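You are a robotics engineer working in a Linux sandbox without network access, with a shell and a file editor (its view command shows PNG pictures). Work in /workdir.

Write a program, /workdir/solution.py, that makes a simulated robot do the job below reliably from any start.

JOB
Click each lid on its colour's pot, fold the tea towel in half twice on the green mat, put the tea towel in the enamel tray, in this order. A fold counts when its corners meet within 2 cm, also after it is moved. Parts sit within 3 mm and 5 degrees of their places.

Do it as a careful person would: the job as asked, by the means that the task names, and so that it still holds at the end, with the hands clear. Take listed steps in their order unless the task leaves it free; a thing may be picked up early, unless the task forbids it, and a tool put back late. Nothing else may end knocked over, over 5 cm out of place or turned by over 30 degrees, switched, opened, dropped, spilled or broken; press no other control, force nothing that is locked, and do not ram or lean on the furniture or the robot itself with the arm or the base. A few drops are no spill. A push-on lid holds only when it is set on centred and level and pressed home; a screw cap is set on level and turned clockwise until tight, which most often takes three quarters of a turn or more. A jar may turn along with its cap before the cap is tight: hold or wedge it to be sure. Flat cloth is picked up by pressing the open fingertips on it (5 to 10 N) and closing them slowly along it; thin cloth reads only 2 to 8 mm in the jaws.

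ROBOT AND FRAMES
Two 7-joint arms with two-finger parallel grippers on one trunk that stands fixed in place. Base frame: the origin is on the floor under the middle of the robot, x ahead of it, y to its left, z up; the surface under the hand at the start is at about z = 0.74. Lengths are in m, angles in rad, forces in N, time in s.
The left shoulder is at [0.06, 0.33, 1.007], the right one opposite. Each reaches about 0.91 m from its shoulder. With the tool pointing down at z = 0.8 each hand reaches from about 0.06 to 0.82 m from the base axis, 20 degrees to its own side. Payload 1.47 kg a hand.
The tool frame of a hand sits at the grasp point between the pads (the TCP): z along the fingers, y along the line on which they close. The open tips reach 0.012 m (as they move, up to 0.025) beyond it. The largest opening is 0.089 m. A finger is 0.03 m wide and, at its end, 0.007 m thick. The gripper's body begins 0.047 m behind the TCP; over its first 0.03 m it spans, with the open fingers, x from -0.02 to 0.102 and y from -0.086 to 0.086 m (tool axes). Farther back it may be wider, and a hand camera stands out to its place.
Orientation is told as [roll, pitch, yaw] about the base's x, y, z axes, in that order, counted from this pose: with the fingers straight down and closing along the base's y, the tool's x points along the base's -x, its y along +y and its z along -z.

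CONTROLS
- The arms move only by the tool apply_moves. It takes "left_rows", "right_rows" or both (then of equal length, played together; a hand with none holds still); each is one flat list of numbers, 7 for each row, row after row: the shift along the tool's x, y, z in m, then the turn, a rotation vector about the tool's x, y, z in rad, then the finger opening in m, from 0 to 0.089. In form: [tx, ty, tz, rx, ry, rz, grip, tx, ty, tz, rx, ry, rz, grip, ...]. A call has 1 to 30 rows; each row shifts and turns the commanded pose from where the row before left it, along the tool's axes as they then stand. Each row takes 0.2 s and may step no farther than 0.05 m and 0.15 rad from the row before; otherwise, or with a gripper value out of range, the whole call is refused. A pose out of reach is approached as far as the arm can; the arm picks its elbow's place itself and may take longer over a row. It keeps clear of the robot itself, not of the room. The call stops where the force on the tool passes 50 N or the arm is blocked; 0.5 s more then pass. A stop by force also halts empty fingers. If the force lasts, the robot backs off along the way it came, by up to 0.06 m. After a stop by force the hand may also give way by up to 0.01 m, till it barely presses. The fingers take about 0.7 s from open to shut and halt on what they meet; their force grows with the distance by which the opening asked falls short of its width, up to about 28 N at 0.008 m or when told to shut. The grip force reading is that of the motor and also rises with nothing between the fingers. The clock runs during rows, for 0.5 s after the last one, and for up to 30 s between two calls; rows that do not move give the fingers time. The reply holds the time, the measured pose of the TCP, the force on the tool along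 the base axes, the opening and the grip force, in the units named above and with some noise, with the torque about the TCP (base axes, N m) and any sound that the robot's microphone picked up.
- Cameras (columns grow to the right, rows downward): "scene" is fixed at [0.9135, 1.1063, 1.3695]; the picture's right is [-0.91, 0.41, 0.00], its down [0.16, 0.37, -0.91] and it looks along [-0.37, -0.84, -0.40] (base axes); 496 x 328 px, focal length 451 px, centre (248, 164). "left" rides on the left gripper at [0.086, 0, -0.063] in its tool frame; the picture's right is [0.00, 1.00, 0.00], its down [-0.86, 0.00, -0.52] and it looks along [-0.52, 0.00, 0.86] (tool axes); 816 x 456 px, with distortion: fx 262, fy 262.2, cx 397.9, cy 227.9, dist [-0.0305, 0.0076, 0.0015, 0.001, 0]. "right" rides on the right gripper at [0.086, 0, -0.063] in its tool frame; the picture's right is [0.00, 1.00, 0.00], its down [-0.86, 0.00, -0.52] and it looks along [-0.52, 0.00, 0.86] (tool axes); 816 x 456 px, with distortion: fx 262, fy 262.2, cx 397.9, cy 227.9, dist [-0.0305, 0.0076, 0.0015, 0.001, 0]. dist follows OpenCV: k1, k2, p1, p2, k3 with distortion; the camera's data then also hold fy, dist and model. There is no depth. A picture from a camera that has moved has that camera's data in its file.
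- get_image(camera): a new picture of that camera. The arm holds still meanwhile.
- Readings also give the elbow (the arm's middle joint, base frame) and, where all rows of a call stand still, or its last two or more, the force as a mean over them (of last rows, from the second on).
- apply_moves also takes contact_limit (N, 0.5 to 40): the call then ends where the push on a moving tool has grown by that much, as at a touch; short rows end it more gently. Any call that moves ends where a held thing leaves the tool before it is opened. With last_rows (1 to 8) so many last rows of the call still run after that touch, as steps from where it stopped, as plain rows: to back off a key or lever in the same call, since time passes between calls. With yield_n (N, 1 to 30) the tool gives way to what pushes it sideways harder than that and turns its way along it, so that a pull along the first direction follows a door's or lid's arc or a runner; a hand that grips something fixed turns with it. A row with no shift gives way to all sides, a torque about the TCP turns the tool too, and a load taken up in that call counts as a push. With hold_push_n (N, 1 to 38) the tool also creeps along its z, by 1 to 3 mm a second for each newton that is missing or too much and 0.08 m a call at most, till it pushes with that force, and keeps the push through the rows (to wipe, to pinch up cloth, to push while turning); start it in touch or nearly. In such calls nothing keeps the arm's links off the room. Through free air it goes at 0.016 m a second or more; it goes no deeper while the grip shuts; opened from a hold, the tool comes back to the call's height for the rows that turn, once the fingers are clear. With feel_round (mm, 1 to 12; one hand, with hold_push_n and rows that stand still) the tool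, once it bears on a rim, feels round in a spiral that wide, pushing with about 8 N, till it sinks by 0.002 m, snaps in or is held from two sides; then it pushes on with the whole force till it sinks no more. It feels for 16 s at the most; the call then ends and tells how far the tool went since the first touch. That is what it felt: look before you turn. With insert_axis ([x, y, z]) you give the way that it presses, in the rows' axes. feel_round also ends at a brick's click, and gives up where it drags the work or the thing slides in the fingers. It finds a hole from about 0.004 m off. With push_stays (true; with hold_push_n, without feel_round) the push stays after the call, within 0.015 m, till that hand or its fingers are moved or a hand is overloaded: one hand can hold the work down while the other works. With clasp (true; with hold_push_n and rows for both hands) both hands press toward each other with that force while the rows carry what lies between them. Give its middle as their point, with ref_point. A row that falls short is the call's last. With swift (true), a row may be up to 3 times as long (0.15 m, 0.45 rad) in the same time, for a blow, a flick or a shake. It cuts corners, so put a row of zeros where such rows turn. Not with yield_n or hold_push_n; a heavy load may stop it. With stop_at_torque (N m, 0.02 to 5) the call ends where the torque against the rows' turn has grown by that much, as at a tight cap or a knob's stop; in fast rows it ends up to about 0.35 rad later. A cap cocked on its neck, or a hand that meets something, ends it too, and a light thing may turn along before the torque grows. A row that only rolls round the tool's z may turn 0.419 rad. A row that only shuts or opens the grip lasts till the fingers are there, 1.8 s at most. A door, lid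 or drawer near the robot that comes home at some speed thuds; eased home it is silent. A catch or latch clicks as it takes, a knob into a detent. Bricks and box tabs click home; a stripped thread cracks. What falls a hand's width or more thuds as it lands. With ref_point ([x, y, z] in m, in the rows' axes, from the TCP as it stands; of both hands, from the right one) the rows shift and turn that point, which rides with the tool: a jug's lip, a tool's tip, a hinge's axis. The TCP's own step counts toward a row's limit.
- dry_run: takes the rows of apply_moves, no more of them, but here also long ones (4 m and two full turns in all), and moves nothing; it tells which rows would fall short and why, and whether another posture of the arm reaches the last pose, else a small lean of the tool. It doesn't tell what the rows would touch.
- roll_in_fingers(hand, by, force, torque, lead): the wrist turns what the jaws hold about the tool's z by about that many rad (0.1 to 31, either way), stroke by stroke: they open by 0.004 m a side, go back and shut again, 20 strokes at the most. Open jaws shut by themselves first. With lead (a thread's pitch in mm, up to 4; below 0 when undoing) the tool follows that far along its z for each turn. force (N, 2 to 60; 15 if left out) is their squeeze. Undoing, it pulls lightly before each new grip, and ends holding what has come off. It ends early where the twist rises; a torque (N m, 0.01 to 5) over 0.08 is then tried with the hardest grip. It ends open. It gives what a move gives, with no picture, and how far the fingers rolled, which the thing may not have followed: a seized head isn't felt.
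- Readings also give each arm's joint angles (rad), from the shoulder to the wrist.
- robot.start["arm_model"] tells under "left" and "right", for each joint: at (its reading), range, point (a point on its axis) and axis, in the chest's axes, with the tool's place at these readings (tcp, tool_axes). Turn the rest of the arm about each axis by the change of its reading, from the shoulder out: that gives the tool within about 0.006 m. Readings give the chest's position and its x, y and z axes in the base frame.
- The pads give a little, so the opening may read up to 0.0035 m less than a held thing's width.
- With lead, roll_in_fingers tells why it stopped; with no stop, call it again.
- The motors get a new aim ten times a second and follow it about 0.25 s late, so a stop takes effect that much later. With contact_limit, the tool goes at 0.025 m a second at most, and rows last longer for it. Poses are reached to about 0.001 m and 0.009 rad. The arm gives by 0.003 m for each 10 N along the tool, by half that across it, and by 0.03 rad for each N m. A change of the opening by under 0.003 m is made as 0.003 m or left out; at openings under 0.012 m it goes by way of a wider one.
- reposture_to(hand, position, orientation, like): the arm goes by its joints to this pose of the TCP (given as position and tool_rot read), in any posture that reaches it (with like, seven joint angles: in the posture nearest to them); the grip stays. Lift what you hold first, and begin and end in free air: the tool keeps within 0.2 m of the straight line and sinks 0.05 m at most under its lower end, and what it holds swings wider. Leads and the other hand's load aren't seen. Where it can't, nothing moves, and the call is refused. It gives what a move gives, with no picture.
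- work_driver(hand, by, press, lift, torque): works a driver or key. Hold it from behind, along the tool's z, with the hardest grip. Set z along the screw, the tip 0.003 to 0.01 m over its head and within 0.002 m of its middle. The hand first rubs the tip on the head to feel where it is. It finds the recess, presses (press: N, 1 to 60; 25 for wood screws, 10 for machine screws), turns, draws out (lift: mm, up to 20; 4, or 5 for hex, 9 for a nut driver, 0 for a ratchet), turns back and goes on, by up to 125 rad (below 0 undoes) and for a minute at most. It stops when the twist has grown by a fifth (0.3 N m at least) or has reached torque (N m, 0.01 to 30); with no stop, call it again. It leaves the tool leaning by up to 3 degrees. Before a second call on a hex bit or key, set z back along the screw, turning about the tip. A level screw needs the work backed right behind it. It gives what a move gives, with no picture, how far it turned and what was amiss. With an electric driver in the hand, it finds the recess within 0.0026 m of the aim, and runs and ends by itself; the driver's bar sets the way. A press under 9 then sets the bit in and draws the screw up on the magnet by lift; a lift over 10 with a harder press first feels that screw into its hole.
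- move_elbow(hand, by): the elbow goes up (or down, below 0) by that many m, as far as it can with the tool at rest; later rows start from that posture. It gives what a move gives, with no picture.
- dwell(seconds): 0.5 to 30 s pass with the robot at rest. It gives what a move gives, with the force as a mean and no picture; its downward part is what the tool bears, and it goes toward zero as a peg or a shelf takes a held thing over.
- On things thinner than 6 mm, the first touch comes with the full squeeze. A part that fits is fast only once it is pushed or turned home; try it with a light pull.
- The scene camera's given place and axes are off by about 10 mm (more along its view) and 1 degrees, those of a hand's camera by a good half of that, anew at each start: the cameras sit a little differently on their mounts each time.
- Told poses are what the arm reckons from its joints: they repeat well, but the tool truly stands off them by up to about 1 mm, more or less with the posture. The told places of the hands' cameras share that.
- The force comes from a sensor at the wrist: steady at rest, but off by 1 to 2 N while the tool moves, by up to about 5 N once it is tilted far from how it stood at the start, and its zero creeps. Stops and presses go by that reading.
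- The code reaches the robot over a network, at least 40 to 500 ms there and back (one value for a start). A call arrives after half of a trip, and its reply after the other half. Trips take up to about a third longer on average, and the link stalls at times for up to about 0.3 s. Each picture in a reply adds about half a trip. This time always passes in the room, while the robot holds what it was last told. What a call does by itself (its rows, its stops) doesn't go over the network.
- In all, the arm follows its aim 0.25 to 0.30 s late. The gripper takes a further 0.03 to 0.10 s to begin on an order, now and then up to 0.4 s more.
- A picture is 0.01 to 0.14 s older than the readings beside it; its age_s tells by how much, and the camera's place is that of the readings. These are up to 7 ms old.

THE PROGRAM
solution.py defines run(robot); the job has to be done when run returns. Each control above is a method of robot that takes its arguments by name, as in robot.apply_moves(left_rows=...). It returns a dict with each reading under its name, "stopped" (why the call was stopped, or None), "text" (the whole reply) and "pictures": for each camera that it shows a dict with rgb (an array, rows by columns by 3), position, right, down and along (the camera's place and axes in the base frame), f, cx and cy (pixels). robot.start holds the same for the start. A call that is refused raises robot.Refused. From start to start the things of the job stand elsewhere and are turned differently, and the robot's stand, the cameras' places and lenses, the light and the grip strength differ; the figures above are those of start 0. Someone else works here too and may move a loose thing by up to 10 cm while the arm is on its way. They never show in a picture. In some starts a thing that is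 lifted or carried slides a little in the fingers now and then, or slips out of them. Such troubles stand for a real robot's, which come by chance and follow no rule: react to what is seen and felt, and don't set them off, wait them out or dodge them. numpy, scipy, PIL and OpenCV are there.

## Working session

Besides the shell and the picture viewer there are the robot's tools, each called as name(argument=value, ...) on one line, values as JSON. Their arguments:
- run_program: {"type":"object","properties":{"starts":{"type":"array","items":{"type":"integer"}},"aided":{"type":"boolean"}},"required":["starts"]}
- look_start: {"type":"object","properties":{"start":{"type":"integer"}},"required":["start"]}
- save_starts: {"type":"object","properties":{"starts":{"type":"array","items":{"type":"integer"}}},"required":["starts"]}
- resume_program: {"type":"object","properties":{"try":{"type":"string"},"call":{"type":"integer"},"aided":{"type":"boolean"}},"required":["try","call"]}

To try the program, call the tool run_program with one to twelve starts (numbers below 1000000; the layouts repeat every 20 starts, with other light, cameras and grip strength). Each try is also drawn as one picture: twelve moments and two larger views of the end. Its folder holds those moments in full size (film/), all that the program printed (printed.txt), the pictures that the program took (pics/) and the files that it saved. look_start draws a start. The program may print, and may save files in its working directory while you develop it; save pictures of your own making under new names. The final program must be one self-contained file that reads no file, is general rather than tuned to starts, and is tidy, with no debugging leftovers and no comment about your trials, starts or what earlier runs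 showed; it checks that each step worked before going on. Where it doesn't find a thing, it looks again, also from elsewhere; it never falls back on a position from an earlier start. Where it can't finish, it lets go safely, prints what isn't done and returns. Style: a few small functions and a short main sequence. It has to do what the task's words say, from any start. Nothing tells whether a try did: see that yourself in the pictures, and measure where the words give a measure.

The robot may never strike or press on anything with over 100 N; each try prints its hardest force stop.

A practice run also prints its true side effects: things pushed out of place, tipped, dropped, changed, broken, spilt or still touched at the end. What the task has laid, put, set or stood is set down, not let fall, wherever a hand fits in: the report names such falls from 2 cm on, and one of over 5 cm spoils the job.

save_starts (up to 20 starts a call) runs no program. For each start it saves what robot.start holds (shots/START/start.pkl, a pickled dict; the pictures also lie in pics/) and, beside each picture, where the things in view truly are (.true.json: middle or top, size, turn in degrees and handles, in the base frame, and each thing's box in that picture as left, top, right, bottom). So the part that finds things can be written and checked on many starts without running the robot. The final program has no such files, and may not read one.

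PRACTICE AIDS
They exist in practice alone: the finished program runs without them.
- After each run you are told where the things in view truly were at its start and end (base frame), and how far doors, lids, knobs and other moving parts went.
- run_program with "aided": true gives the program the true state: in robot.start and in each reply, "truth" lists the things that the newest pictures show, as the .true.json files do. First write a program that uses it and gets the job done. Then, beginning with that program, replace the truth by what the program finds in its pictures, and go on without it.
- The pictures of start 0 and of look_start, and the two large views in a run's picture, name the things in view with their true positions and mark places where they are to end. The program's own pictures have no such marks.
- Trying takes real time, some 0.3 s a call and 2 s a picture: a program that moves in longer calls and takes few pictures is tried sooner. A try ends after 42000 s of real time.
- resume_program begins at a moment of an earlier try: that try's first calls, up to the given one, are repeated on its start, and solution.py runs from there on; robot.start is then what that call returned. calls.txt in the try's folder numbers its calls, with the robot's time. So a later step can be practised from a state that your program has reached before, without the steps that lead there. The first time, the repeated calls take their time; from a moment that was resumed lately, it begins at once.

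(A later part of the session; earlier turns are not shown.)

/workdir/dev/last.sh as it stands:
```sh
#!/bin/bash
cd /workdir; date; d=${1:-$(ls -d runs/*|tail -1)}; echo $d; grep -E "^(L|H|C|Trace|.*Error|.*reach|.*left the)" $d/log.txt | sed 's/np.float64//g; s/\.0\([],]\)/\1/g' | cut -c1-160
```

```bash
cd /workdir && dev/last.sh
```

```text
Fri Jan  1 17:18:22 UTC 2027
runs/062_start17
C pinched [[-136, 199, 3], [-123, -177, 2], [-117, -186, 1], [-132, 196, 1]] max 385
C ridge [[-128, 208, 3], [-123, -174, 2], [-115, -184, 1], [-124, 204, 1]] max 392
C shut [[-70, 202, 3], [-65, -163, 2], [-57, -175, 1], [-64, 202, 1]] max 377
H mat hang below [229, 238, 207, 195] ahead [16, 3, -8, -12] side [63, 51, 60, 49] max 46
L mat hang along [0, 13, 24, 28] side [0, -12, -3, -14] z [25, 16, 47, 59] max 46 top 1.0 c0 [ 0.4   -0.175]
L mat flat along [0, 16, -12, -21] side [0, -20, -12, -15] z [1, 1, 4, 6] max 37 top 0.866 c0 [ 0.39  -0.098]
H mat flat below [119, 119, 116, 114] ahead [-139, -155, -127, -118] side [73, 53, 61, 58] max 37
L mat up along [0, 20, 6, 11] side [0, -19, -12, -22] z [1, 1, 8, 20] max 31 top 0.96 c0 [ 0.39  -0.098]
L mat back along [0, 22, 26, 30] side [0, -18, -12, -24] z [1, 1, 10, 22] max 43 top 0.963 c0 [ 0.39  -0.098]
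H mat back below [216, 216, 207, 195] ahead [26, 4, 0, -4] side [73, 55, 61, 49] max 43
L mat mid along [0, 21, 6, 0] side [0, -18, -9, -8] z [1, 1, 1, 4] max 27 top 0.866 c0 [ 0.389 -0.097]
H mat mid below [119, 119, 119, 116] ahead [-122, -143, -128, -122] side [74, 56, 65, 66] max 27
L mat down along [0, 21, 6, 0] side [0, -18, -9, -8] z [1, 1, 1, 4] max 27 top 0.791 c0 [ 0.389 -0.097]
H mat down below [43, 43, 43, 40] ahead [-148, -169, -154, -148] side [75, 57, 66, 67] max 27
L opened along [0, 21, 6, 0] side [0, -18, -9, -8] z [1, 1, 1, 4] max 27 top 0.787 c0 [ 0.389 -0.097]
L narrow along [0, 21, 6, 0] side [0, -19, -9, -8] z [1, 1, 1, 4] max 28 top 0.79 c0 [ 0.389 -0.099]
L shut along [0, 21, 6, 0] side [0, -19, -9, -8] z [1, 1, 1, 4] max 28 top 0.79 c0 [ 0.39  -0.103]
H tray hang below [232, 239, 210, 201] ahead [20, 12, 3, -0] side [57, 46, 44, 42] max 40
L tray hang along [0, 8, 17, 20] side [0, -11, -13, -15] z [35, 28, 57, 66] max 40 top 1.014 c0 [0.436 0.11 ]
L tray flat along [0, 9, -18, -23] side [0, -9, -14, -12] z [14, 14, 17, 18] max 32 top 0.884 c0 [0.422 0.183]
H tray flat below [123, 123, 120, 119] ahead [-138, -147, -120, -115] side [71, 62, 57, 59] max 32
L tray up along [0, 11, 10, 11] side [0, -8, -16, -17] z [14, 14, 23, 32] max 27 top 0.978 c0 [0.427 0.186]
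L tray back along [0, 15, 31, 33] side [0, -9, -19, -22] z [14, 14, 24, 33] max 43 top 0.981 c0 [0.427 0.186]
H tray back below [220, 220, 210, 201] ahead [28, 13, -3, -5] side [66, 57, 47, 44] max 43
L tray mid along [0, 21, 17, 14] side [0, -10, -17, -18] z [14, 14, 16, 18] max 24 top 0.882 c0 [0.427 0.185]
H tray mid below [121, 121, 119, 117] ahead [-117, -138, -134, -131] side [66, 56, 49, 48] max 24
L tray down along [0, 22, 18, 14] side [0, -9, -16, -17] z [14, 14, 16, 18] max 24 top 0.807 c0 [0.428 0.185]
H tray down below [41, 41, 39, 37] ahead [-146, -168, -164, -160] side [66, 57, 50, 49] max 24
L released along [0, 22, 17, 13] side [0, -9, -16, -17] z [14, 14, 16, 18] max 23 top 0.78 c0 [0.428 0.185]
```

```bash
cd /workdir && cat dev/v.py; ls runs/062_start17 runs/062_start17/pics; cut -c1-220 runs/062_start17/log.txt | grep '#' | head -60
```

```text
import sys, pickle, cv2, numpy as np
def load(f):
    if f.endswith('.pkl'):
        r=pickle.load(open(f,'rb')); return np.ascontiguousarray(list(r['pictures'].values())[0]['rgb'][:,:,::-1])
    return cv2.imread(f)
def sheet(ims,cols=2,sc=1.0,labels=None,out='/workdir/dev/v.png'):
    h=max(i.shape[0] for i in ims); w=max(i.shape[1] for i in ims); o=[]
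    for k,i in enumerate(ims):
        c=np.zeros((h,w,3),np.uint8); c[:i.shape[0],:i.shape[1]]=i
        c=cv2.resize(c,None,fx=sc,fy=sc,interpolation=cv2.INTER_AREA if sc<1 else cv2.INTER_CUBIC)
        if labels: cv2.putText(c,labels[k],(4,14),0,0.45,(0,0,255),1,cv2.LINE_AA)
        o.append(c)
    while len(o)%cols: o.append(np.zeros_like(o[0]))
    cv2.imwrite(out,np.vstack([np.hstack(o[i:i+cols]) for i in range(0,len(o),cols)]))
if __name__=='__main__':
    fs=sys.argv[3:]
    sheet([load(f) for f in fs],int(sys.argv[1]),float(sys.argv[2]),[f.replace('runs/','').replace('.pkl','').replace('.png','') for f in fs])
runs/062_start17:
calls.txt
film
film.png
log.txt
pics
printed.txt
shot001_left.pkl
shot002_left.pkl
shot003_left.pkl
shot004_left.pkl
shot005_left.pkl
shot006_left.pkl
shot007_left.pkl
shot008_left.pkl
shot009_left.pkl
shot010_left.pkl
shot011_left.pkl
shot012_left.pkl
shot013_left.pkl
shot014_left.pkl
solution.py

runs/062_start17/pics:
099_left.json
099_left.png
101_left.json
101_left.png
106_left.json
106_left.png
110_left.json
110_left.png
115_left.json
115_left.png
120_left.json
120_left.png
122_left.json
122_left.png
126_left.json
126_left.png
129_left.json
129_left.png
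131_left.json
131_left.png
137_left.json
137_left.png
141_left.json
141_left.png
143_left.json
143_left.png
148_left.json
148_left.png
  #1 t=179.6 real 3 l [0.3936, -0.2131, 0.8234] [0.0, -0.25, 0.0] F[0.3, -0.2, 0.1] gap 0.0760 0.0 r [0.5056, -0.2121, 0.8244] [0.0, -0.25, -3.14] F[0.3, -0.1, 0.4] gap 0.0760 0.0   D[6, 8, 436, 438, 442, 432] Z[3, 1, 1,
  #2 t=181.2 real 2 l [0.3962, -0.2125, 0.7697] [0.0, -0.25, 0.0] F[0.4, 0.0, 0.1] gap 0.0760 0.1 r [0.5056, -0.2117, 0.7699] [0.0, -0.25, -3.13] F[0.3, -0.3, 0.1] gap 0.0760 0.1   D[6, 8, 436, 438, 442, 432] Z[3, 1, 1, 
  #3 t=187.3 real 32 l [0.399, -0.2149, 0.7699] [-0.0, -0.25, 0.01] F[1.3, -0.3, 7.5] gap 0.0184 1.3 r [0.5064, -0.2109, 0.7696] [0.0, -0.24, -3.13] F[0.9, 0.6, 7.9] gap 0.0184 1.1 {'hold_push_n': 8}  D[5, 10, 376, 382, 
  #4 shot001_left [[0.37, -0.012, 0.743], [0.383, -0.388, 0.742], [0.389, -0.397, 0.741], [0.374, -0.015, 0.741]] open 0.45 d [5, 10, 376, 382, 385, 373]
  #5 t=189.9 real 10 l [0.3944, -0.2107, 0.8172] [0.0, -0.25, 0.0] F[0.4, -0.3, 0.2] gap 0.0252 0.1 r [0.5041, -0.214, 0.8187] [0.0, -0.26, -3.14] F[0.3, -0.5, -0.1] gap 0.0244 0.0   D[6, 12, 382, 388, 392, 378] Z[3, 2, 
  #6 shot002_left [[0.376, -0.006, 0.743], [0.381, -0.388, 0.742], [0.389, -0.398, 0.741], [0.38, -0.01, 0.741]] open 0.45 d [6, 12, 382, 388, 392, 378]
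  #7 t=192.7 real 2 l [0.2852, -0.2138, 0.9013] [0.0, -0.25, 0.0] F[0.2, -0.1, 0.1] gap 0.0252 0.0 r [0.6169, -0.2117, 0.903] [-0.0, -0.25, -3.14] F[0.2, -0.1, 0.3] gap 0.0244 0.1   D[6, 12, 382, 388, 392, 378] Z[3, 2, 1
  #8 t=194.5 real 2 r [0.3499, -0.4691, 1.0518] [0.0, 0.0, -3.14] F[-0.3, -0.6, 0.3] gap 0.0244 0.2   D[6, 12, 382, 388, 392, 378] Z[3, 2, 1, 1]
  #9 t=198.1 real 2 l [0.4434, -0.2127, 0.8195] [0.0, 0.3, 3.14] F[0.2, -0.2, 0.3] gap 0.0364 0.1   D[6, 12, 382, 388, 392, 378] Z[3, 2, 1, 1]
  #10 shot003_left [[0.376, -0.006, 0.743], [0.381, -0.388, 0.742], [0.389, -0.398, 0.741], [0.38, -0.01, 0.741]] open 0.45 d [6, 12, 382, 388, 392, 378]
  #11 t=200.3 real 2 l [0.4441, -0.2134, 0.7734] [0.0, 0.3, 3.14] F[0.3, 0.0, 0.3] gap 0.0364 0.0   D[6, 12, 382, 388, 392, 378] Z[3, 2, 1, 1]
  #12 t=207.7 real 24 l [0.4436, -0.2133, 0.7737] [0.0, 0.3, 3.14] F[0.2, -0.7, 1.9] gap 0.0048 11.2   D[6, 14, 365, 377, 377, 365] Z[3, 2, 1, 1]
  #13 shot004_left [[0.374, -0.011, 0.743], [0.379, -0.376, 0.742], [0.387, -0.388, 0.741], [0.38, -0.011, 0.741]] open 0.43 d [6, 14, 365, 377, 377, 365]
  #14 t=210.6 real 11 l [0.4626, -0.1899, 0.9383] [0.0, 0.3, 3.14] F[0.0, -0.1, -0.3] gap 0.0036 9.0   D[6, 12, 57, 67, 68, 57] Z[2, 7, 1, 1]
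  #15 t=212.0 real 7 l [0.4631, -0.1904, 0.994] [-0.0, 0.3, -3.14] F[0.3, 0.2, -0.9] gap 0.0036 8.9   D[20, 18, 50, 34, 34, 47] Z[25, 59, 47, 16]
  #16 t=213.2 real 6 l [0.4629, -0.1907, 0.9942] [-0.0, 0.3, -3.14] F[0.2, -0.2, -0.2] gap 0.0036 9.1   D[19, 16, 46, 34, 32, 45] Z[25, 59, 47, 16]
  #17 t=216.8 real 19 l [0.4629, 0.0406, 0.8603] [0.0, 0.3, 3.14] F[0.1, -0.2, 0.0] gap 0.0036 8.7   D[25, 9, 26, 29, 17, 37] Z[1, 6, 4, 1]
  #18 shot005_left [[0.39, -0.098, 0.741], [0.405, -0.077, 0.746], [0.402, -0.086, 0.744], [0.41, -0.114, 0.741]] open 0.19 d [25, 9, 26, 29, 17, 37]
  #19 t=220.2 real 16 l [0.4631, -0.0928, 0.9546] [-0.0, 0.3, 3.14] F[0.2, -0.2, -0.2] gap 0.0036 9.0   D[27, 16, 31, 17, 15, 21] Z[1, 20, 8, 1]
  #20 t=221.8 real 8 l [0.4633, -0.1243, 0.9568] [-0.0, 0.3, 3.14] F[0.1, -0.2, -0.4] gap 0.0036 8.4   D[28, 17, 43, 11, 30, 23] Z[1, 22, 10, 1]
  #21 t=224.9 real 15 l [0.4626, 0.0248, 0.8604] [0.0, 0.3, -3.14] F[0.1, -0.3, -0.1] gap 0.0036 8.5   D[27, 6, 8, 17, 10, 23] Z[1, 4, 1, 1]
  #22 shot006_left [[0.389, -0.097, 0.741], [0.397, -0.098, 0.744], [0.398, -0.103, 0.741], [0.407, -0.118, 0.741]] open 0.18 d [27, 5, 8, 17, 10, 22]
  #23 t=227.8 real 12 l [0.4641, 0.0509, 0.7836] [0.0, 0.3, 3.14] F[0.0, -1.1, 4.2] gap 0.0036 8.8   D[27, 6, 8, 17, 10, 23] Z[1, 4, 1, 1]
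  #24 shot007_left [[0.389, -0.097, 0.741], [0.397, -0.097, 0.744], [0.398, -0.103, 0.741], [0.407, -0.118, 0.741]] open 0.22 d [27, 6, 8, 17, 10, 23]
  #25 t=231.3 real 17 l [0.465, 0.0512, 0.7841] [0.0, 0.3, 3.14] F[0.2, -0.1, 0.3] gap 0.0496 0.0   D[27, 6, 8, 17, 10, 23] Z[1, 4, 1, 1]
  #26 t=232.9 real 7 l [0.465, 0.0512, 0.7842] [0.0, 0.3, 3.14] F[0.2, 0.0, 0.3] gap 0.0496 0.0   D[27, 6, 8, 17, 10, 23] Z[1, 4, 1, 1]
  #27 shot008_left [[0.389, -0.097, 0.741], [0.397, -0.097, 0.744], [0.398, -0.103, 0.741], [0.407, -0.118, 0.741]] open 0.23 d [27, 6, 8, 17, 10, 23]
  #28 t=234.8 real 6 l [0.4637, 0.0523, 0.7739] [-0.0, 0.3, 3.14] F[0.2, 0.0, 0.1] gap 0.0496 0.1   D[27, 6, 8, 17, 10, 23] Z[1, 4, 1, 1]
  #29 t=236.9 real 10 l [0.4633, 0.0529, 0.7798] [-0.0, 0.3, 3.14] F[0.1, -0.1, 0.1] gap 0.0151 0.1   D[28, 6, 8, 18, 10, 23] Z[1, 4, 1, 1]
  #30 shot009_left [[0.389, -0.099, 0.741], [0.397, -0.099, 0.744], [0.398, -0.105, 0.741], [0.408, -0.12, 0.741]] open 0.23 d [28, 6, 8, 18, 10, 23]
  #31 t=239.0 real 9 l [0.4626, 0.0524, 0.7799] [-0.0, 0.3, 3.14] F[0.1, 0.1, 0.3] gap 0.0065 3.9   D[28, 6, 8, 18, 10, 23] Z[1, 4, 1, 1]
  #32 shot010_left [[0.39, -0.103, 0.741], [0.398, -0.103, 0.744], [0.399, -0.109, 0.741], [0.409, -0.124, 0.741]] open 0.23 d [28, 6, 8, 18, 10, 23]
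  #33 t=242.4 real 17 l [0.4924, -0.0104, 1.0072] [0.0, 0.3, 3.14] F[0.1, -0.5, -0.4] gap 0.0060 3.0   D[14, 9, 40, 31, 32, 40] Z[35, 68, 59, 29]
  #34 t=243.9 real 7 l [0.4932, 0.0899, 1.007] [0.0, 0.3, -3.14] F[0.1, -0.2, 0.0] gap 0.0060 3.0   D[15, 10, 41, 30, 31, 40] Z[35, 67, 57, 29]
  #35 t=245.1 real 6 l [0.4933, 0.0901, 1.0071] [0.0, 0.3, -3.14] F[0.2, -0.2, -0.4] gap 0.0060 4.1   D[15, 9, 39, 30, 30, 40] Z[35, 66, 57, 28]
  #36 t=248.9 real 18 l [0.4932, 0.3209, 0.8774] [-0.01, 0.3, 3.14] F[0.1, -0.5, 0.2] gap 0.0060 3.4   D[12, 5, 26, 27, 23, 32] Z[14, 18, 17, 14]
  #37 shot011_left [[0.422, 0.183, 0.754], [0.434, 0.206, 0.758], [0.436, 0.201, 0.757], [0.431, 0.174, 0.754]] open 0.19 d [12, 5, 26, 27, 23, 32]
  #38 t=252.1 real 13 l [0.492, 0.1884, 0.971] [0.0, 0.3, -3.14] F[0.1, -0.1, -0.3] gap 0.0060 3.6   D[13, 9, 27, 12, 20, 20] Z[14, 32, 23, 14]
  #39 t=253.7 real 6 l [0.4935, 0.1577, 0.9739] [0.0, 0.3, 3.14] F[0.1, -0.2, -0.2] gap 0.0060 3.5   D[17, 9, 43, 21, 37, 29] Z[14, 33, 24, 14]
  #40 t=257.0 real 13 l [0.4931, 0.3024, 0.875] [0.0, 0.31, -3.14] F[0.4, -0.3, 0.4] gap 0.0060 3.5   D[23, 3, 23, 8, 24, 11] Z[14, 18, 16, 14]
  #41 shot012_left [[0.427, 0.185, 0.754], [0.445, 0.171, 0.758], [0.444, 0.168, 0.756], [0.437, 0.164, 0.754]] open 0.18 d [23, 3, 23, 8, 24, 11]
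  #42 t=260.0 real 13 l [0.4936, 0.3307, 0.7951] [-0.0, 0.3, 3.14] F[0.1, -0.5, 1.1] gap 0.0060 3.1   D[23, 4, 22, 8, 24, 12] Z[14, 18, 16, 14]
  #43 shot013_left [[0.428, 0.184, 0.754], [0.445, 0.171, 0.758], [0.444, 0.167, 0.756], [0.437, 0.163, 0.754]] open 0.22 d [22, 4, 21, 8, 23, 12]
  #44 t=262.2 real 9 l [0.4929, 0.3296, 0.7943] [-0.0, 0.3, 3.14] F[0.0, -0.4, 0.3] gap 0.0281 0.0   D[22, 4, 21, 8, 23, 12] Z[14, 18, 16, 14]
  #45 t=263.8 real 7 l [0.4926, 0.3309, 0.8348] [-0.0, 0.3, 3.14] F[0.0, -0.5, 0.2] gap 0.0281 0.1   D[23, 4, 21, 8, 23, 12] Z[14, 18, 16, 14]
  #46 t=265.2 real 4 l [0.4115, 0.2201, 0.9014] [-0.0, 0.35, -3.14] F[0.0, -0.7, 0.3] gap 0.0883 0.1   D[23, 4, 22, 8, 24, 12] Z[14, 18, 16, 14]
  #47 shot014_left [[0.428, 0.185, 0.754], [0.445, 0.171, 0.758], [0.444, 0.167, 0.756], [0.437, 0.163, 0.754]] open 0.26 d [23, 4, 22, 8, 24, 12]
```

```bash
cd /workdir && python3 dev/v.py 3 0.75 runs/062_start17/shot0{01,02,03,04,05,06,07,08,10,12,13,14}_left.pkl
```

```text
(no output)
```

View /workdir/dev/v.png

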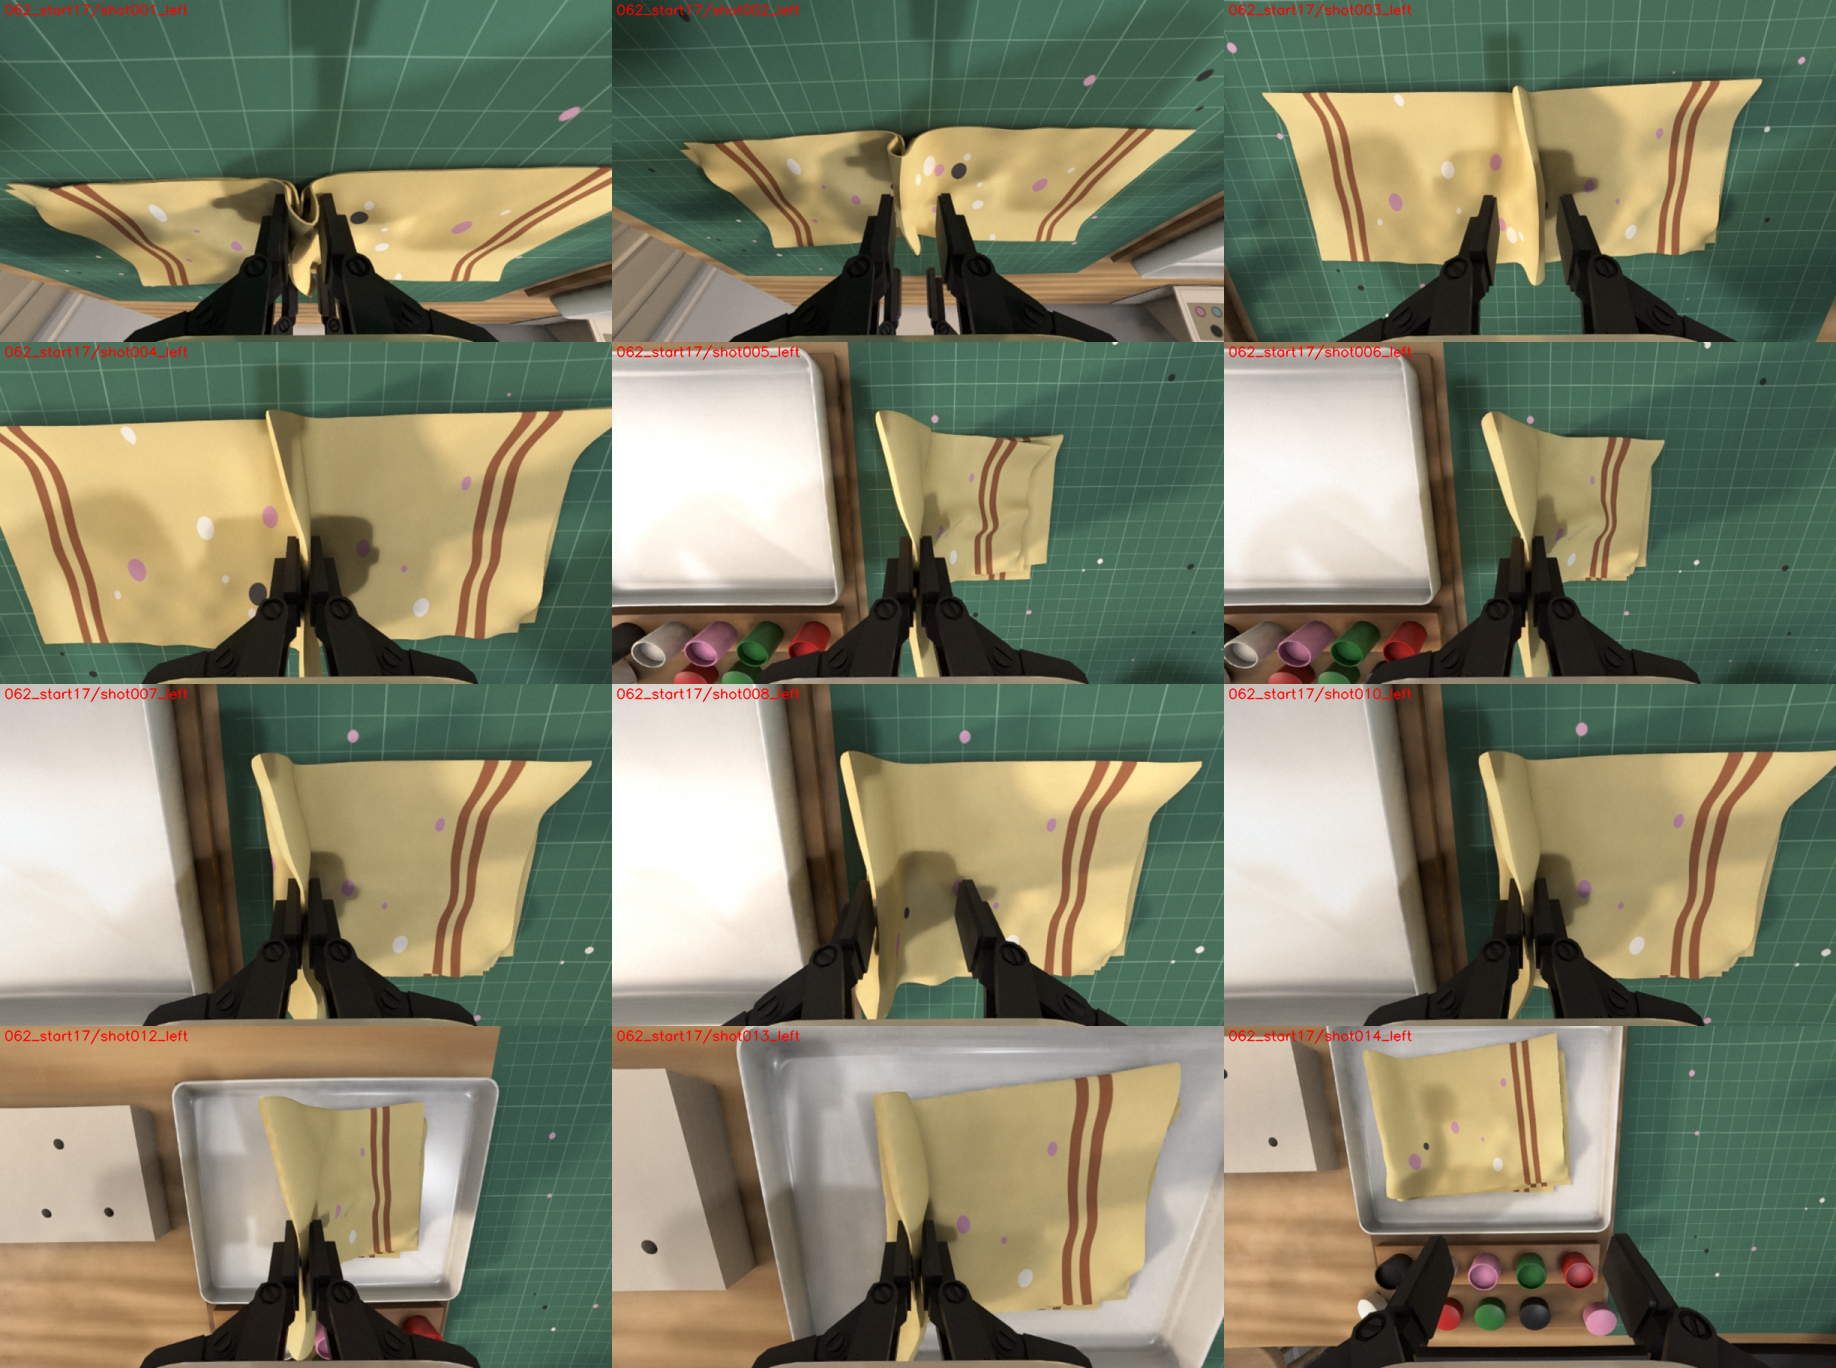

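```bash
cd /workdir && for n in 022 023 024 025 026 027 029 030 031 032 033 034 035 036 037 038 039 040 041 042 043; do d=$(ls -d runs/${n}_* | head -1); echo "== $d"; grep -E "^(L|C) " $d/log.txt | sed -E 's/\[\[.*\]\]//; s/along.*max/max/; s/top.*//' | tr '\n' ';' | cut -c1-420; echo; done
```

```text
== runs/022_start17

== runs/023_start17

== runs/024_start17

== runs/025_start17

== runs/026_start17

== runs/027_start17
C pinched  max 363;C h15  max 216;C h20  max 78;C hang  max 52;C touch  max 90;C land A  max 62;C hang2  max 56;C land B  max 58;C hang3  max 62;C land C  max 65;C land D  max 40;C released  max 40;C carry pinch  max 44;C carry lift  max 43;C tray  max 86;C tray free  max 87;

== runs/029_start17
C pinched  max 379;C hang  max 43;C land  max 36;C released  max 36;C slid  max 36;C lifted  max 36;C slid  max 36;C lifted  max 36;C carry pinch  max 51;C hang  max 74;C land  max 66;C released  max 72;

== runs/030_start17
C pinched  max 384;C hang  max 54;C land  max 73;C released  max 72;C fence 0.055  max 42;C fence 0.046  max 34;C fenced  max 60;C swept  max 64;C carry pinch  max 61;C hang  max 70;C land  max 77;C released  max 77;

== runs/031_start17
C grabbed  max 424;C hang  max 415;C half  max 298;C landed  max 100;C stroked  max 101;C released  max 101;

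== runs/032_start17
C grabbed  max 55;C lifted  max 59;C pulled  max 35;C stroked  max 34;C released  max 35;

== runs/033_start17
C grabbed  max 35;C over  max 35;C in  max 39;C stroked  max 39;C released  max 39;

== runs/034_start17

== runs/035_start17
C pinched  max 376;C hang  max 52;C land  max 47;C released  max 47;

== runs/036_start17
C pinched  max 397;C hang  max 42;C land  max 59;C released  max 58;

== runs/037_start17
C pinched  max 410;C lifted  max 377;C hang  max 125;

== runs/038_start17
C ploughed  max 436;C pinched  max 427;C lifted  max 389;C hang  max 266;C land  max 305;C opened  max 309;C released  max 309;

== runs/039_start17
C down  max 442;C half  max 412;C s;C shut  max 369;C lifted  max 318;

== runs/040_start17
C pinched  max 386;C shut  max 379;C lifted  max 333;C hang  max 45;C land  max 31;C opened  max 31;C released  max 31;

== runs/041_start17
L start max 31 ;L jogged max 21 ;L lifted max 23 ;L end max 23 ;

== runs/042_start17
L start max 31 ;L jogged max 18 ;L lifted max 24 ;L jogged max 19 ;L lifted max 21 ;L jogged max 20 ;L lifted max 18 ;L end max 18 ;

== runs/043_start17
L start max 31 ;L pinched max 39 ;L lifted max 47 ;L pulled max 37 ;L released max 31 ;L end max 31 ;
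```

```bash
cd /workdir && for n in 044 046 047 053 061; do d=$(ls -d runs/${n}_* | head -1); dev/last.sh $d | tail -n +2 | sed 's/ top.*//' | cut -c1-125 | head -24; done
```

```text
runs/044_start17
C pinched [[-136, 199, 3], [-127, -177, 1], [-121, -183, 1], [-131, 197, 1]] max 382
C shut [[-138, 194, 2], [-123, -168, 2], [-115, -180, 1], [-129, 196, 2]] max 376
C lifted [[-137, 175, 2], [-123, -145, 2], [-114, -157, 1], [-128, 177, 2]] max 334
L hang along [0, 17, 22, 25] side [0, 2, -1, 5] z [36, 41, 56, 71] max 43
L touch along [0, 2, 3, -1] side [0, 1, -0, 4] z [1, 3, 2, 7] max 8
L land along [0, 4, 1, -9] side [0, 1, -4, -2] z [1, 3, 4, 5] max 12
L land2 along [0, 3, -4, -13] side [0, -1, -8, -7] z [1, 2, 4, 5] max 17
L opened along [0, 3, -3, -13] side [0, -1, -9, -7] z [1, 2, 4, 5] max 17
L released along [0, 3, -4, -13] side [0, -1, -8, -7] z [1, 2, 4, 5] max 17
runs/046_start17
L hang along [0, 2, 16, 28] side [0, -5, -9, -4] z [37, 42, 54, 66] max 40
L touch along [0, 16, 31, 32] side [0, -6, -8, -9] z [1, 1, 1, 3] max 33
L land along [0, 12, 33, 31] side [0, -5, -20, -21] z [2, 1, 1, 3] max 38
L land2 along [0, 12, 29, 22] side [0, -5, -22, -22] z [1, 1, 1, 4] max 36
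L opened along [0, 12, 29, 22] side [0, -5, -22, -21] z [1, 1, 1, 4] max 36
L released along [0, 12, 29, 22] side [0, -5, -22, -21] z [1, 1, 1, 4] max 36
L down along [0, 12, 29, 22] side [0, -5, -22, -21] z [1, 1, 1, 4] max 36
L shut along [0, 11, 17, 7] side [0, -4, -24, -22] z [2, 1, 2, 6] max 29
L hang along [0, 21, 10, 12] side [0, -3, -14, -2] z [3, 1, 77, 95] max 94
L hang along [0, 17, -31, -36] side [0, -14, -24, -19] z [6, 1, 69, 85] max 99
L touch along [0, 18, -50, -62] side [0, -18, -17, -11] z [1, 1, 33, 34] max 86
L land along [0, 5, -66, -78] side [0, -12, -14, -8] z [26, 42, 17, 19] max 86
L opened along [0, 4, -65, -77] side [0, -12, -14, -8] z [26, 42, 17, 19] max 84
L released along [0, 4, -66, -77] side [0, -12, -14, -8] z [26, 42, 17, 19] max 84
runs/047_start17
L start along [0, 3, -4, -13] side [0, -1, -8, -7] z [1, 2, 4, 5] max 17
L pinched along [0, 1, -4, -13] side [0, -0, -9, -14] z [1, 2, 5, 6] max 19
L shut along [0, -14, -11, -22] side [0, 1, -14, -21] z [1, 9, 8, 11] max 32
L hang along [0, -8, -4, -28] side [0, 1, 17, 25] z [156, 161, 182, 186] max 48
L over along [0, -7, -2, -26] side [0, 1, 17, 29] z [112, 117, 137, 143] max 49
L land along [0, 0, 22, 5] side [0, 3, 0, -2] z [14, 16, 14, 19] max 22
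L widened along [0, 0, 23, 7] side [0, 4, -1, 1] z [14, 15, 14, 17] max 23
L released along [0, 1, 28, 11] side [0, 5, -7, -4] z [14, 16, 14, 16] max 29
runs/053_start17
L start along [0, 3, -4, -13] side [0, -1, -8, -7] z [1, 2, 4, 5] max 17
L down along [0, 3, -4, -13] side [0, -1, -8, -7] z [1, 2, 4, 5] max 17
L shut along [0, 3, -9, -29] side [0, -1, -8, -5] z [1, 2, 4, 5] max 32
H hang below [228, 230, 216, 198] ahead [-21, -23, -21, -22] side [77, 76, 64, 57]
H over below [230, 234, 216, 198] ahead [30, 23, -3, -7] side [70, 68, 63, 56]
H trail below [214, 214, 209, 195] ahead [-27, -38, -25, -17] side [83, 79, 69, 63]
H touch below [193, 193, 190, 188] ahead [-12, -23, -11, 1] side [86, 81, 72, 60]
L touch along [0, 11, -2, -13] side [0, -5, -14, -26] z [14, 14, 17, 19] max 32
L mid along [0, 11, -3, -12] side [0, -6, -13, -16] z [14, 14, 17, 19] max 25
L land along [0, 10, -5, -19] side [0, -8, -14, -13] z [14, 14, 17, 19] max 29
H land below [40, 40, 37, 35] ahead [-183, -193, -178, -164] side [81, 73, 67, 68]
L opened along [0, 10, -5, -19] side [0, -8, -14, -13] z [14, 14, 17, 19] max 29
L released along [0, 10, -5, -19] side [0, -8, -14, -13] z [14, 14, 17, 19] max 29
runs/061_start17
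C pinched [[-136, 199, 3], [-123, -177, 2], [-117, -186, 1], [-132, 196, 1]] max 385
C shut [[-138, 195, 2], [-123, -168, 2], [-114, -181, 1], [-129, 196, 2]] max 377
L hang along [0, 6, 19, 28] side [0, -4, -8, -4] z [37, 42, 54, 66] max 40
L lengths [0.223 0.218 0.206 0.194]
H 0.008 0.030 trail below [213, 212, 209, 196] ahead [4, 2, -1, -5] side [31, 30, 12, 16] max 24
L 0.008 0.030 trail along [0, 2, 5, 10] side [0, -1, -19, -15] z [1, 2, 5, 18] max 24
H 0.008 0.030 back below [213, 212, 209, 195] ahead [35, 33, -1, -11] side [33, 30, 14, 18] max 51
L 0.008 0.030 touch along [0, 3, 30, 56] side [0, -0, -18, -17] z [1, 1, 1, 1] max 58
L 0.008 0.030 mid along [0, 2, 28, 58] side [0, -1, -13, -18] z [1, 2, 1, 1] max 60
H 0.008 0.030 mid below [103, 102, 103, 103] ahead [-44, -46, -72, -102] side [31, 30, 18, 13] max 60
L hang along [0, 10, 15, 24] side [0, -0, -18, -14] z [39, 42, 54, 65] max 38
H 0.015 0.030 trail below [205, 204, 201, 194] ahead [-3, -1, -4, -12] side [32, 33, 12, 16] max 22
L 0.015 0.030 trail along [0, -2, 0, 9] side [0, 1, -20, -16] z [1, 2, 5, 12] max 22
H 0.015 0.030 back below [206, 205, 206, 193] ahead [26, 27, 11, -4] side [32, 34, 14, 17] max 37
L 0.015 0.030 touch along [0, -1, 8, 33] side [0, 0, -20, -15] z [1, 2, 1, 4] max 37
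L 0.015 0.030 mid along [0, -2, 9, 37] side [0, 1, -18, -13] z [1, 2, 1, 1] max 41
H 0.015 0.030 mid below [103, 102, 103, 103] ahead [-52, -50, -62, -89] side [31, 32, 13, 18] max 41
L hang along [0, 3, 5, 12] side [0, 5, -12, -7] z [35, 42, 53, 67] max 34
H 0.008 0.042 trail below [212, 211, 206, 191] ahead [7, 8, 9, 2] side [28, 31, 13, 18] max 24
L 0.008 0.042 trail along [0, -1, -2, 5] side [0, 3, -15, -10] z [1, 2, 7, 22] max 24
H 0.008 0.042 back below [213, 213, 207, 191] ahead [47, 28, -2, -6] side [29, 26, 13, 17] max 58
L 0.008 0.042 touch along [0, 3, 41, 57] side [0, 2, -15, -12] z [1, 1, 1, 4] max 57
L 0.008 0.042 mid along [0, 3, 40, 61] side [0, 2, -13, -9] z [1, 3, 1, 1] max 61
```

```bash
cd /workdir && cat src/2_sight.py src/4_towel_sight.py; cat dev/l0.py dev/m_towel.py dev/m_lids.py
```

```text
# ---------------------------------------------------------------- cameras

MAT_TINT = np.array([-0.44, -0.17])     # log(red / green), log(blue / green) under white light
CELL = 0.002                            # the grain of plans drawn from pictures


class View:
    """A hand camera's picture and geometry; mount (shift, turn) and cast are the camera's errors."""

    def __init__(self, picture, mount, cast):
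        self.rgb = picture['rgb']
        self.lens = np.array([[picture['f'], 0, picture['cx']], [0, picture['fy'], picture['cy']], [0, 0, 1.0]])
        self.dist = np.array(picture['dist'], float)
        self.told_axes = Rot.from_matrix(np.array([picture[k] for k in ('right', 'down', 'along')]).T).as_matrix()
        self.told_place = np.array(picture['position'], float)
        self.correct(mount)
        smooth = cv2.GaussianBlur(self.rgb.astype(np.float32), (0, 0), 0.8)
        self.light = smooth[..., 1]
        self.tint = np.log((smooth[..., ::2] + 4) / (smooth[..., 1:2] + 4)) - cast
        red, blue = np.moveaxis(self.tint + cast, -1, 0)
        self.mat = biggest(closed((red < -0.2) & (blue < 0.15) & (blue - red > 0.12) & (self.light > 25), 1))
        self.mat_tints = (self.tint + cast)[self.mat]

    def correct(self, mount):
        self.place = self.told_place + self.told_axes @ mount[:3]
        self.axes = self.told_axes @ Rot.from_rotvec(mount[3:]).as_matrix()

    def pixel(self, points):
        local = (np.asarray(points, float) - self.place) @ self.axes
        x, y = np.moveaxis(np.clip(local[..., :2] / np.maximum(local[..., 2:], 1e-6), -2.2, 2.2), -1, 0)
        k1, k2, p1, p2, k3 = self.dist
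        r2 = x * x + y * y
        radial = 1 + r2 * (k1 + r2 * (k2 + r2 * k3))
        u = x * radial + 2 * p1 * x * y + p2 * (r2 + 2 * x * x)
        v = y * radial + p1 * (r2 + 2 * y * y) + 2 * p2 * x * y
        return np.stack([u, v], -1) * np.diag(self.lens)[:2] + self.lens[:2, 2]

    def rays(self, pixels):
        flat = cv2.undistortPoints(np.asarray(pixels, float).reshape(-1, 1, 2), self.lens, self.dist)[:, 0]
        return np.c_[flat, np.ones(len(flat))]

    def ground(self, rays, z):
        way = rays @ self.axes.T
        return self.place[:2] + way[:, :2] * (z - self.place[2]) / np.minimum(way[:, 2:], -1e-3)

    def read(self, image, xy, z):
        """The values of an image (of this picture's shape) at points of a level plane."""
        pixels = self.pixel(np.concatenate([xy, np.full_like(xy[..., :1], z)], -1))
        return sample(image, pixels)


def sample(image, pixels):
    spots = np.asarray(pixels, np.float32).reshape(len(pixels), -1, 2)
    values = cv2.remap(image.astype(np.float32), spots, None, cv2.INTER_LINEAR)
    return values.reshape(pixels.shape[:-1] + image.shape[2:])


def grid(low, high, cell):
    return np.stack(np.meshgrid(*[np.arange(a, b, cell) for a, b in zip(low, high)], indexing='ij'), -1)


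def morphed(mask, how, radius):
    ball = cv2.getStructuringElement(cv2.MORPH_ELLIPSE, (2 * radius + 1,) * 2)
    return cv2.morphologyEx(mask.astype(np.uint8), how, ball) > 0


def closed(mask, radius):
    return morphed(mask, cv2.MORPH_CLOSE, radius)


def opened(mask, radius):
    return morphed(mask, cv2.MORPH_OPEN, radius)


def biggest(mask):
    count, labels, stats, _ = cv2.connectedComponentsWithStats(mask.astype(np.uint8), connectivity=4)
    return labels == 1 + np.argmax(stats[1:, 4]) if count > 1 else mask


def border(mask):
    """The (column, row) points round a mask's one patch."""
    found = cv2.findContours(mask.astype(np.uint8), cv2.RETR_EXTERNAL, cv2.CHAIN_APPROX_NONE)[0]
    return max(found, key=len)[:, 0].astype(float) if found else np.zeros((0, 2))


def area(outline):
    return cv2.contourArea(outline.astype(np.float32))


def long_axis(outline):
    """The direction (leftward) of the longer side of the least rectangle round an outline."""
    _, (a, b), turn = cv2.minAreaRect(outline.astype(np.float32))
    along = towards(np.radians(turn) + (PI / 2 if b > a else 0))
    return along * np.sign(along[1] or 1)


def softened(misfit):
    """Residuals for a least-squares fit that outliers hardly pull."""
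    return np.sign(misfit) * np.sqrt(np.log1p(misfit ** 2))


def mat_edge(view):
    """Rays to the points where the mat meets wood."""
    points = border(view.mat)
    if len(points) < 50:
        return np.zeros((0, 3))
    normal = unit(np.roll(points, -4, 0) - np.roll(points, 4, 0))[:, ::-1] * [-1, 1]
    steps = np.arange(-4, 5.01, 0.5)
    colours = sample(view.rgb, points[:, None] + steps[:, None] * normal[:, None])
    redness = colours[..., 0] - colours[..., 1]
    inner, outer = redness[:, :3].mean(1), redness[:, -3:].mean(1)
    share = np.clip((redness - inner[:, None]) / np.maximum(outer - inner, 1)[:, None], 0, 1)
    edge = points + (steps[-1] + 0.25 - 0.5 * share.sum(1))[:, None] * normal
    red, green, blue = (colours[:, -3:].mean(1) + 4).T
    half = np.array(view.mat.shape[::-1]) / 2
    good = (red > 1.12 * green) & (green > 1.15 * blue) & (outer - inner > 25) & (abs(points - half) < half - 7).all(1)
    return view.rays(edge[good][::2]) if good.any() else np.zeros((0, 3))


def calibrate(rig, views):
    """Fits the mat's place and the cameras' errors to the mat as seen in [(hand, view), ...]."""
    edges = [mat_edge(view) for _, view in views]
    cells = grid((0, -1), (1.3, 0.7), 0.004)
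    green = biggest(opened(np.max([view.read(view.mat, cells, TABLE) > 0.5 for _, view in views], 0), 3))
    if green.sum() < 5000:
        raise Unfinished('the green mat is not in sight')
    middle, _, turn = cv2.minAreaRect(cells[green].astype(np.float32))
    x = np.r_[np.zeros(12), middle, (np.radians(turn) + PI / 4) % (PI / 2) - PI / 4, 0, 0]
    spread = np.tile([0.005] * 3 + [0.01] * 3, 2)

    def cost(x, scale):
        misfit = []
        for (hand, view), rays in zip(views, edges):
            k = HANDS.index(hand)
            view.correct(x[6 * k:6 * k + 6])
            points = view.ground(rays, TABLE)
            off = (abs((points - x[12:14]) @ np.c_[towards(x[14]), across(towards(x[14]))]) - MAT_HALF).max(1)
            distance = np.hypot(norm(points - view.place[:2], axis=1), view.place[2] - TABLE)
            misfit.append(off * 0.4 / distance - x[15 + k])
        return np.r_[0.5 * softened(np.concatenate(misfit) / scale), x[:12] / spread, x[15:] / 0.0003]

    for scale in (0.01, 0.003, 0.001, 0.0005):
        x = least_squares(cost, x, x_scale=0.003, max_nfev=15, args=(scale,)).x
    rig.mount, rig.mat = {'left': x[:6], 'right': x[6:12]}, x[12:14]
    for hand in HANDS:
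        rig.cast[hand] = np.median(np.concatenate([view.mat_tints for own, view in views if own == hand]), 0) - MAT_TINT


# ---------------------------------------------------------------- seeing the towel

LONG, SHORT = 0.433, 0.313      # the towel's edges
STRIPES = 0.038                 # how far its pairs of stripes run from the short edges
Tip = namedtuple('Tip', 'index place inward sharp clean long_edge')


def towel_outline(view, middle, half, z, mat):
    """The towel's outline within a box, anticlockwise and evenly spaced; empty if it isn't there."""
    cells = grid(middle - half, middle + half, CELL)
    red, blue = view.tint[..., 0], view.tint[..., 1]
    yellow = opened((blue < -0.22) & (red > -0.12) & (red < -0.41 * blue) & (view.light > 20), 1)
    yellow = view.read(yellow, cells, z) > 0.5
    not_mat = view.read((red > -0.15) & (view.light > 12), cells, z) > 0.5
    on_mat = (abs(cells - mat) < MAT_HALF - 0.008).all(-1) & (cells[..., 1] < mat[1] + 0.28)
    body = biggest(closed(yellow, 6))
    nearby = morphed(body, cv2.MORPH_DILATE, 20)
    mask = biggest(opened(closed(not_mat & np.where(on_mat, nearby, body) | body & yellow, 1), 1))
    if mask.sum() * CELL ** 2 < 0.005:
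        return np.zeros((0, 2))
    points = cells[0, 0] + border(mask)[:, ::-1] * CELL
    points = (points + np.roll(points, 1, 0) + np.roll(points, -1, 0)) / 3
    run = np.cumsum(norm(points - np.roll(points, 1, 0), axis=1))
    points = np.stack([np.interp(np.arange(0, run[-1], CELL), run, p, period=run[-1]) for p in points.T], 1)
    return points if cv2.contourArea(points.astype(np.float32), True) > 0 else points[::-1]


def fit_line(points):
    """Middle, direction (first to last) and scatter of points along a line."""
    middle = points.mean(0)
    _, sizes, axes = np.linalg.svd(points - middle, full_matrices=False)
    return middle, axes[0] * np.sign(axes[0] @ (points[-1] - points[0])), sizes[1] / np.sqrt(len(points))


def striped(view, corner, short_edge, long_edge):
    """0 to 1: how clearly the stripes run beside this edge of a corner."""
    spots = grid((0.006, -0.03), (0.04, 0.031), CELL) + [0, STRIPES]
    redness = np.median(view.read(view.tint[..., 0], corner + spots @ [short_edge, long_edge], TABLE + 0.004), 0)
    return np.clip((redness[10:21].mean() - max(redness[:7].mean(), redness[-6:].mean())) / 0.08, 0, 1)


def tips(outline, view):
    """The points that jut out; 'clean' rates each as a true corner that lies flat."""
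    def opening(span):
        ahead, behind = unit(np.roll(outline, -span, 0) - outline), unit(np.roll(outline, span, 0) - outline)
        return (heading(behind.T) - heading(ahead.T)) % (2 * PI), unit(ahead + behind)

    jut, inward = 0.7 * opening(10)[0] + 0.3 * opening(25)[0], opening(15)[1]
    found = []
    for i in np.flatnonzero((jut < 2.55) & (jut == np.min([np.roll(jut, k) for k in range(-14, 15)], 0))):
        (p, a, scatter_a), (q, b, scatter_b) = [
            fit_line(np.take(outline, i + way * np.arange(4, 22), 0, mode='wrap')) for way in (1, -1)]
        square, long_edge, corner = bell(a @ b, 0.35), a, outline[i]
        if square > 0.1:
            corner = p + a * np.linalg.solve(np.c_[a, -b], q - p)[0]
            square *= bell(max(scatter_a, scatter_b), 0.0025) * bell(norm(corner - outline[i]), 0.015)
            marks = striped(view, corner, a, b), striped(view, corner, b, a)
            square, long_edge = square * abs(marks[0] - marks[1]), b if marks[0] > marks[1] else a
        found.append(Tip(i, outline[i], inward[i], np.clip(2.55 - jut[i], 0, 1), square, long_edge))
    return found


def lies_beyond(outline, pair):
    """Whether the towel lies on the far side of the line between two tips."""
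    return (outline.mean(0) - pair['left'].place) @ across(pair['right'].place - pair['left'].place) > 0


def best_pair(outline, found):
    """The tips for the two hands: the ends of a long edge if possible, else far-flung ones."""
    def rating(pair):
        left, right = pair['left'], pair['right']
        span, way = norm(right.place - left.place), unit(right.place - left.place)
        overreach = sum(max(norm(from_shoulder(hand, pinch_point(pair[hand]))) - 0.71, 0) for hand in HANDS)
        if span < 0.33 or overreach > 0.04 or way[1] > -0.3:
            return 0
        between = np.roll(outline, -left.index, 0)[:(right.index - left.index) % len(outline)]
        straight = bell(np.percentile(abs((between - left.place) @ across(way)), 80), 0.02)
        pointing = left.clean * bell(norm(left.long_edge - way), 0.3) + right.clean * bell(norm(right.long_edge + way), 0.3)
        edge = (3 if lies_beyond(outline, pair) else 1.5) * pointing + 2 * straight
        return edge * bell(span - 0.42, 0.09) + 0.2 * (left.sharp + right.sharp) + 8 * (min(span, 0.5) - 0.38) - 20 * overreach

    pair = max(({'left': left, 'right': right} for left in found for right in found), key=rating, default=None)
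    return pair if pair and rating(pair) > 0.3 else None


def pinch_point(tip, inset=0.024):
    return tip.place + inset * tip.inward


Sheet = namedtuple('Sheet', 'middle along length widths near far')


def as_sheet(outline):
    """The outline taken as a rectangle: 'along' is its long axis (leftward), and 'widths' and 'near'
    give its width and its near edge's points at even steps from the right end to the left."""
    along = long_axis(outline)
    away = -across(along)
    s, t = outline @ along, outline @ away
    ends = np.percentile(s, [4, 96])
    stations = np.linspace(ends[0] + 0.025, ends[1] - 0.025, 21)
    near, far = np.array([[f(t[abs(s - k) < 0.003]) for k in stations] for f in (np.min, np.max)])
    middle = ends.mean() * along + np.median(near + far) / 2 * away
    edges = [np.outer(stations, along) + np.outer(edge, away) for edge in (near, far)]
    return Sheet(middle, along, ends[1] - ends[0], far - near, *edges)


def exit_point(outline, start, way):
    """Where the line from start along way leaves the outline."""
    close = abs((outline - start) @ across(way)) < 0.012
    reach = (outline[close] - start) @ way
    return start + way * np.median(reach[reach > reach.max() - 0.01])


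def sheet_corners(outline):
    """The corners of a spread towel as {(hand, edge): (tip, inward, shortfall)}; edge is -1 near, 1 far.
    The shortfall is how far the tip stays inside the rectangle that the towel's edges mark."""
    sheet = as_sheet(outline)
    x = fit_rectangle(outline, [LONG / 2, SHORT / 2], np.r_[sheet.middle, heading(sheet.along)])
    found = {}
    for hand in HANDS:
        for edge in (-1, 1):
            sideways, forward = SIDE[hand] * towards(x[2]), -edge * across(towards(x[2]))
            outward = unit(sideways + forward)
            beyond = (outline - x[:2] - sideways * LONG / 2 - forward * SHORT / 2) @ outward
            found[hand, edge] = outline[beyond > beyond.max() - 0.002].mean(0), -outward, -beyond.max()
    return found


import sys,glob,pickle,time,os; sys.path.insert(0,'/workdir/dev')
import numpy as np
for f in sorted(glob.glob('/workdir/src/[0-6]_*.py')): exec(compile(open(f).read(),f,'exec'))
np.set_printoptions(precision=2,suppress=True,linewidth=220,sign=' ')
class R0:
    def __init__(s,st): s.start=st
def load(d,n,ncal):
    s=int(d.split('start')[1]); st=pickle.load(open(f'/workdir/shots/{s}/start.pkl','rb'))
    rig=Rig(R0(st)); V=[(h,st['pictures'][h]) for h in HANDS]; TT=[]
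    for f in sorted(glob.glob(f'/workdir/runs/{d}/shot*.pkl'))[:n]:
        r=pickle.load(open(f,'rb')); h=f.split('_')[-1][:-4]
        if h=='scene': continue
        V.append((h,r['pictures'][h])); TT+=r['truth']
    cf=f'/tmp/cal_{d}_{ncal}.pkl'
    if os.path.exists(cf): rig.mount,rig.cast,rig.mat=pickle.load(open(cf,'rb'))
    else:
        calibrate(rig,[(h,View(p,np.zeros(6),0)) for h,p in V[:ncal+2]]); pickle.dump((rig.mount,rig.cast,rig.mat),open(cf,'wb'))
    V=[(h,View(p,rig.mount[h],rig.cast[h])) for h,p in V]
    mat=np.array([t for t in TT if t['name']=='green mat'][0]['top'])
    L={tuple(t['centre']):t['tilt'] for t in TT if t['name']=='pot lid'}
    L=dict(zip(('pink','black','green','red','white'),sorted(L.items(),key=lambda a:a[0][1])))
    P={c:mat[:2]+[-0.115,0.49+k*0.056] for c,k in zip(('pink','black','green','red','white'),(0,2,-1,-2,1))}
    return rig,V,mat,L,P
def survey(rig):
    V = [(h, View(rig.robot.start['pictures'][h], np.zeros(6))) for h in HANDS]
    rig.go({'left': [at('left', (0.4, 0.33), 1.1, PI, np.array([0.2, 0]))], 'right': [at('right', (0.45, -0.22), 1.15, -PI, np.array([0.35, 0]))]}, swift=True)
    V += [(h, rig.view(h)) for h in HANDS]
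    calibrate(rig, V)
    rack = rig.mat + [-0.18, 0.49]
    for l, r in ((at('left', rack + [0, -0.1], 0.95, PI / 2), camera_over(rig.mat + [-0.1, -0.05], 0.47, -PI / 2)),
                 (at('left', rack + [0, 0.08], 0.95, 1.5 * PI), camera_over(rig.mat + [-0.1, -0.1], 0.4, -1.5 * PI)),
                 (camera_over(rig.mat + [-0.03, 0.28], 0.45, PI), camera_over(rig.mat + [-0.05, -0.12], 0.45, -PI))):
        rig.go({'left': [l], 'right': [r]}, swift=True)
        V += [(h, rig.view(h)) for h in HANDS]
    calibrate(rig, V)
def run(robot):
    rig = Rig(robot)
    survey(rig)
    tangled = False
    for _ in range(1):
        outline = spread(rig, tangled); tangled = True; s = as_sheet(outline); log('FLAT', round(s.length, 4), s.widths.round(3).tolist())
        if not fold_first(rig, outline): continue
        outline, view = look_at_mat(rig); s = as_sheet(outline)
        log('STRIP', round(s.length, 4), s.widths.round(3).tolist())
        if s.widths.max() > 0.21 or abs(s.length - LONG) > 0.04: continue
        if not fold_second(rig, outline): continue
        outline, view = look_at_mat(rig); s = as_sheet(outline)
        log('PACKET', round(s.length, 4), s.widths.round(3).tolist())
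        if s.widths.max() > 0.22 or abs(s.length - LONG / 2) > 0.04: continue
        tray = rig.mat + [0.05, 0.49]
        carry(rig, outline, tray)
        rig.go({'left': [rig.nudged('left', z=0.1), camera_over(tray - [0.03, 0], 0.3, PI)]}, grip=OPEN, swift=True); rig.view('left')
        return
def run(robot):
    rig = Rig(robot); LIDLOG[0] = True
    survey(rig)
    click_lids(rig)
    pots, lids = look_for_set(rig, [])
    log('TRAY', find_tray(look_down(rig, rig.mat + [0.05, 0.49], 0.36)))
```

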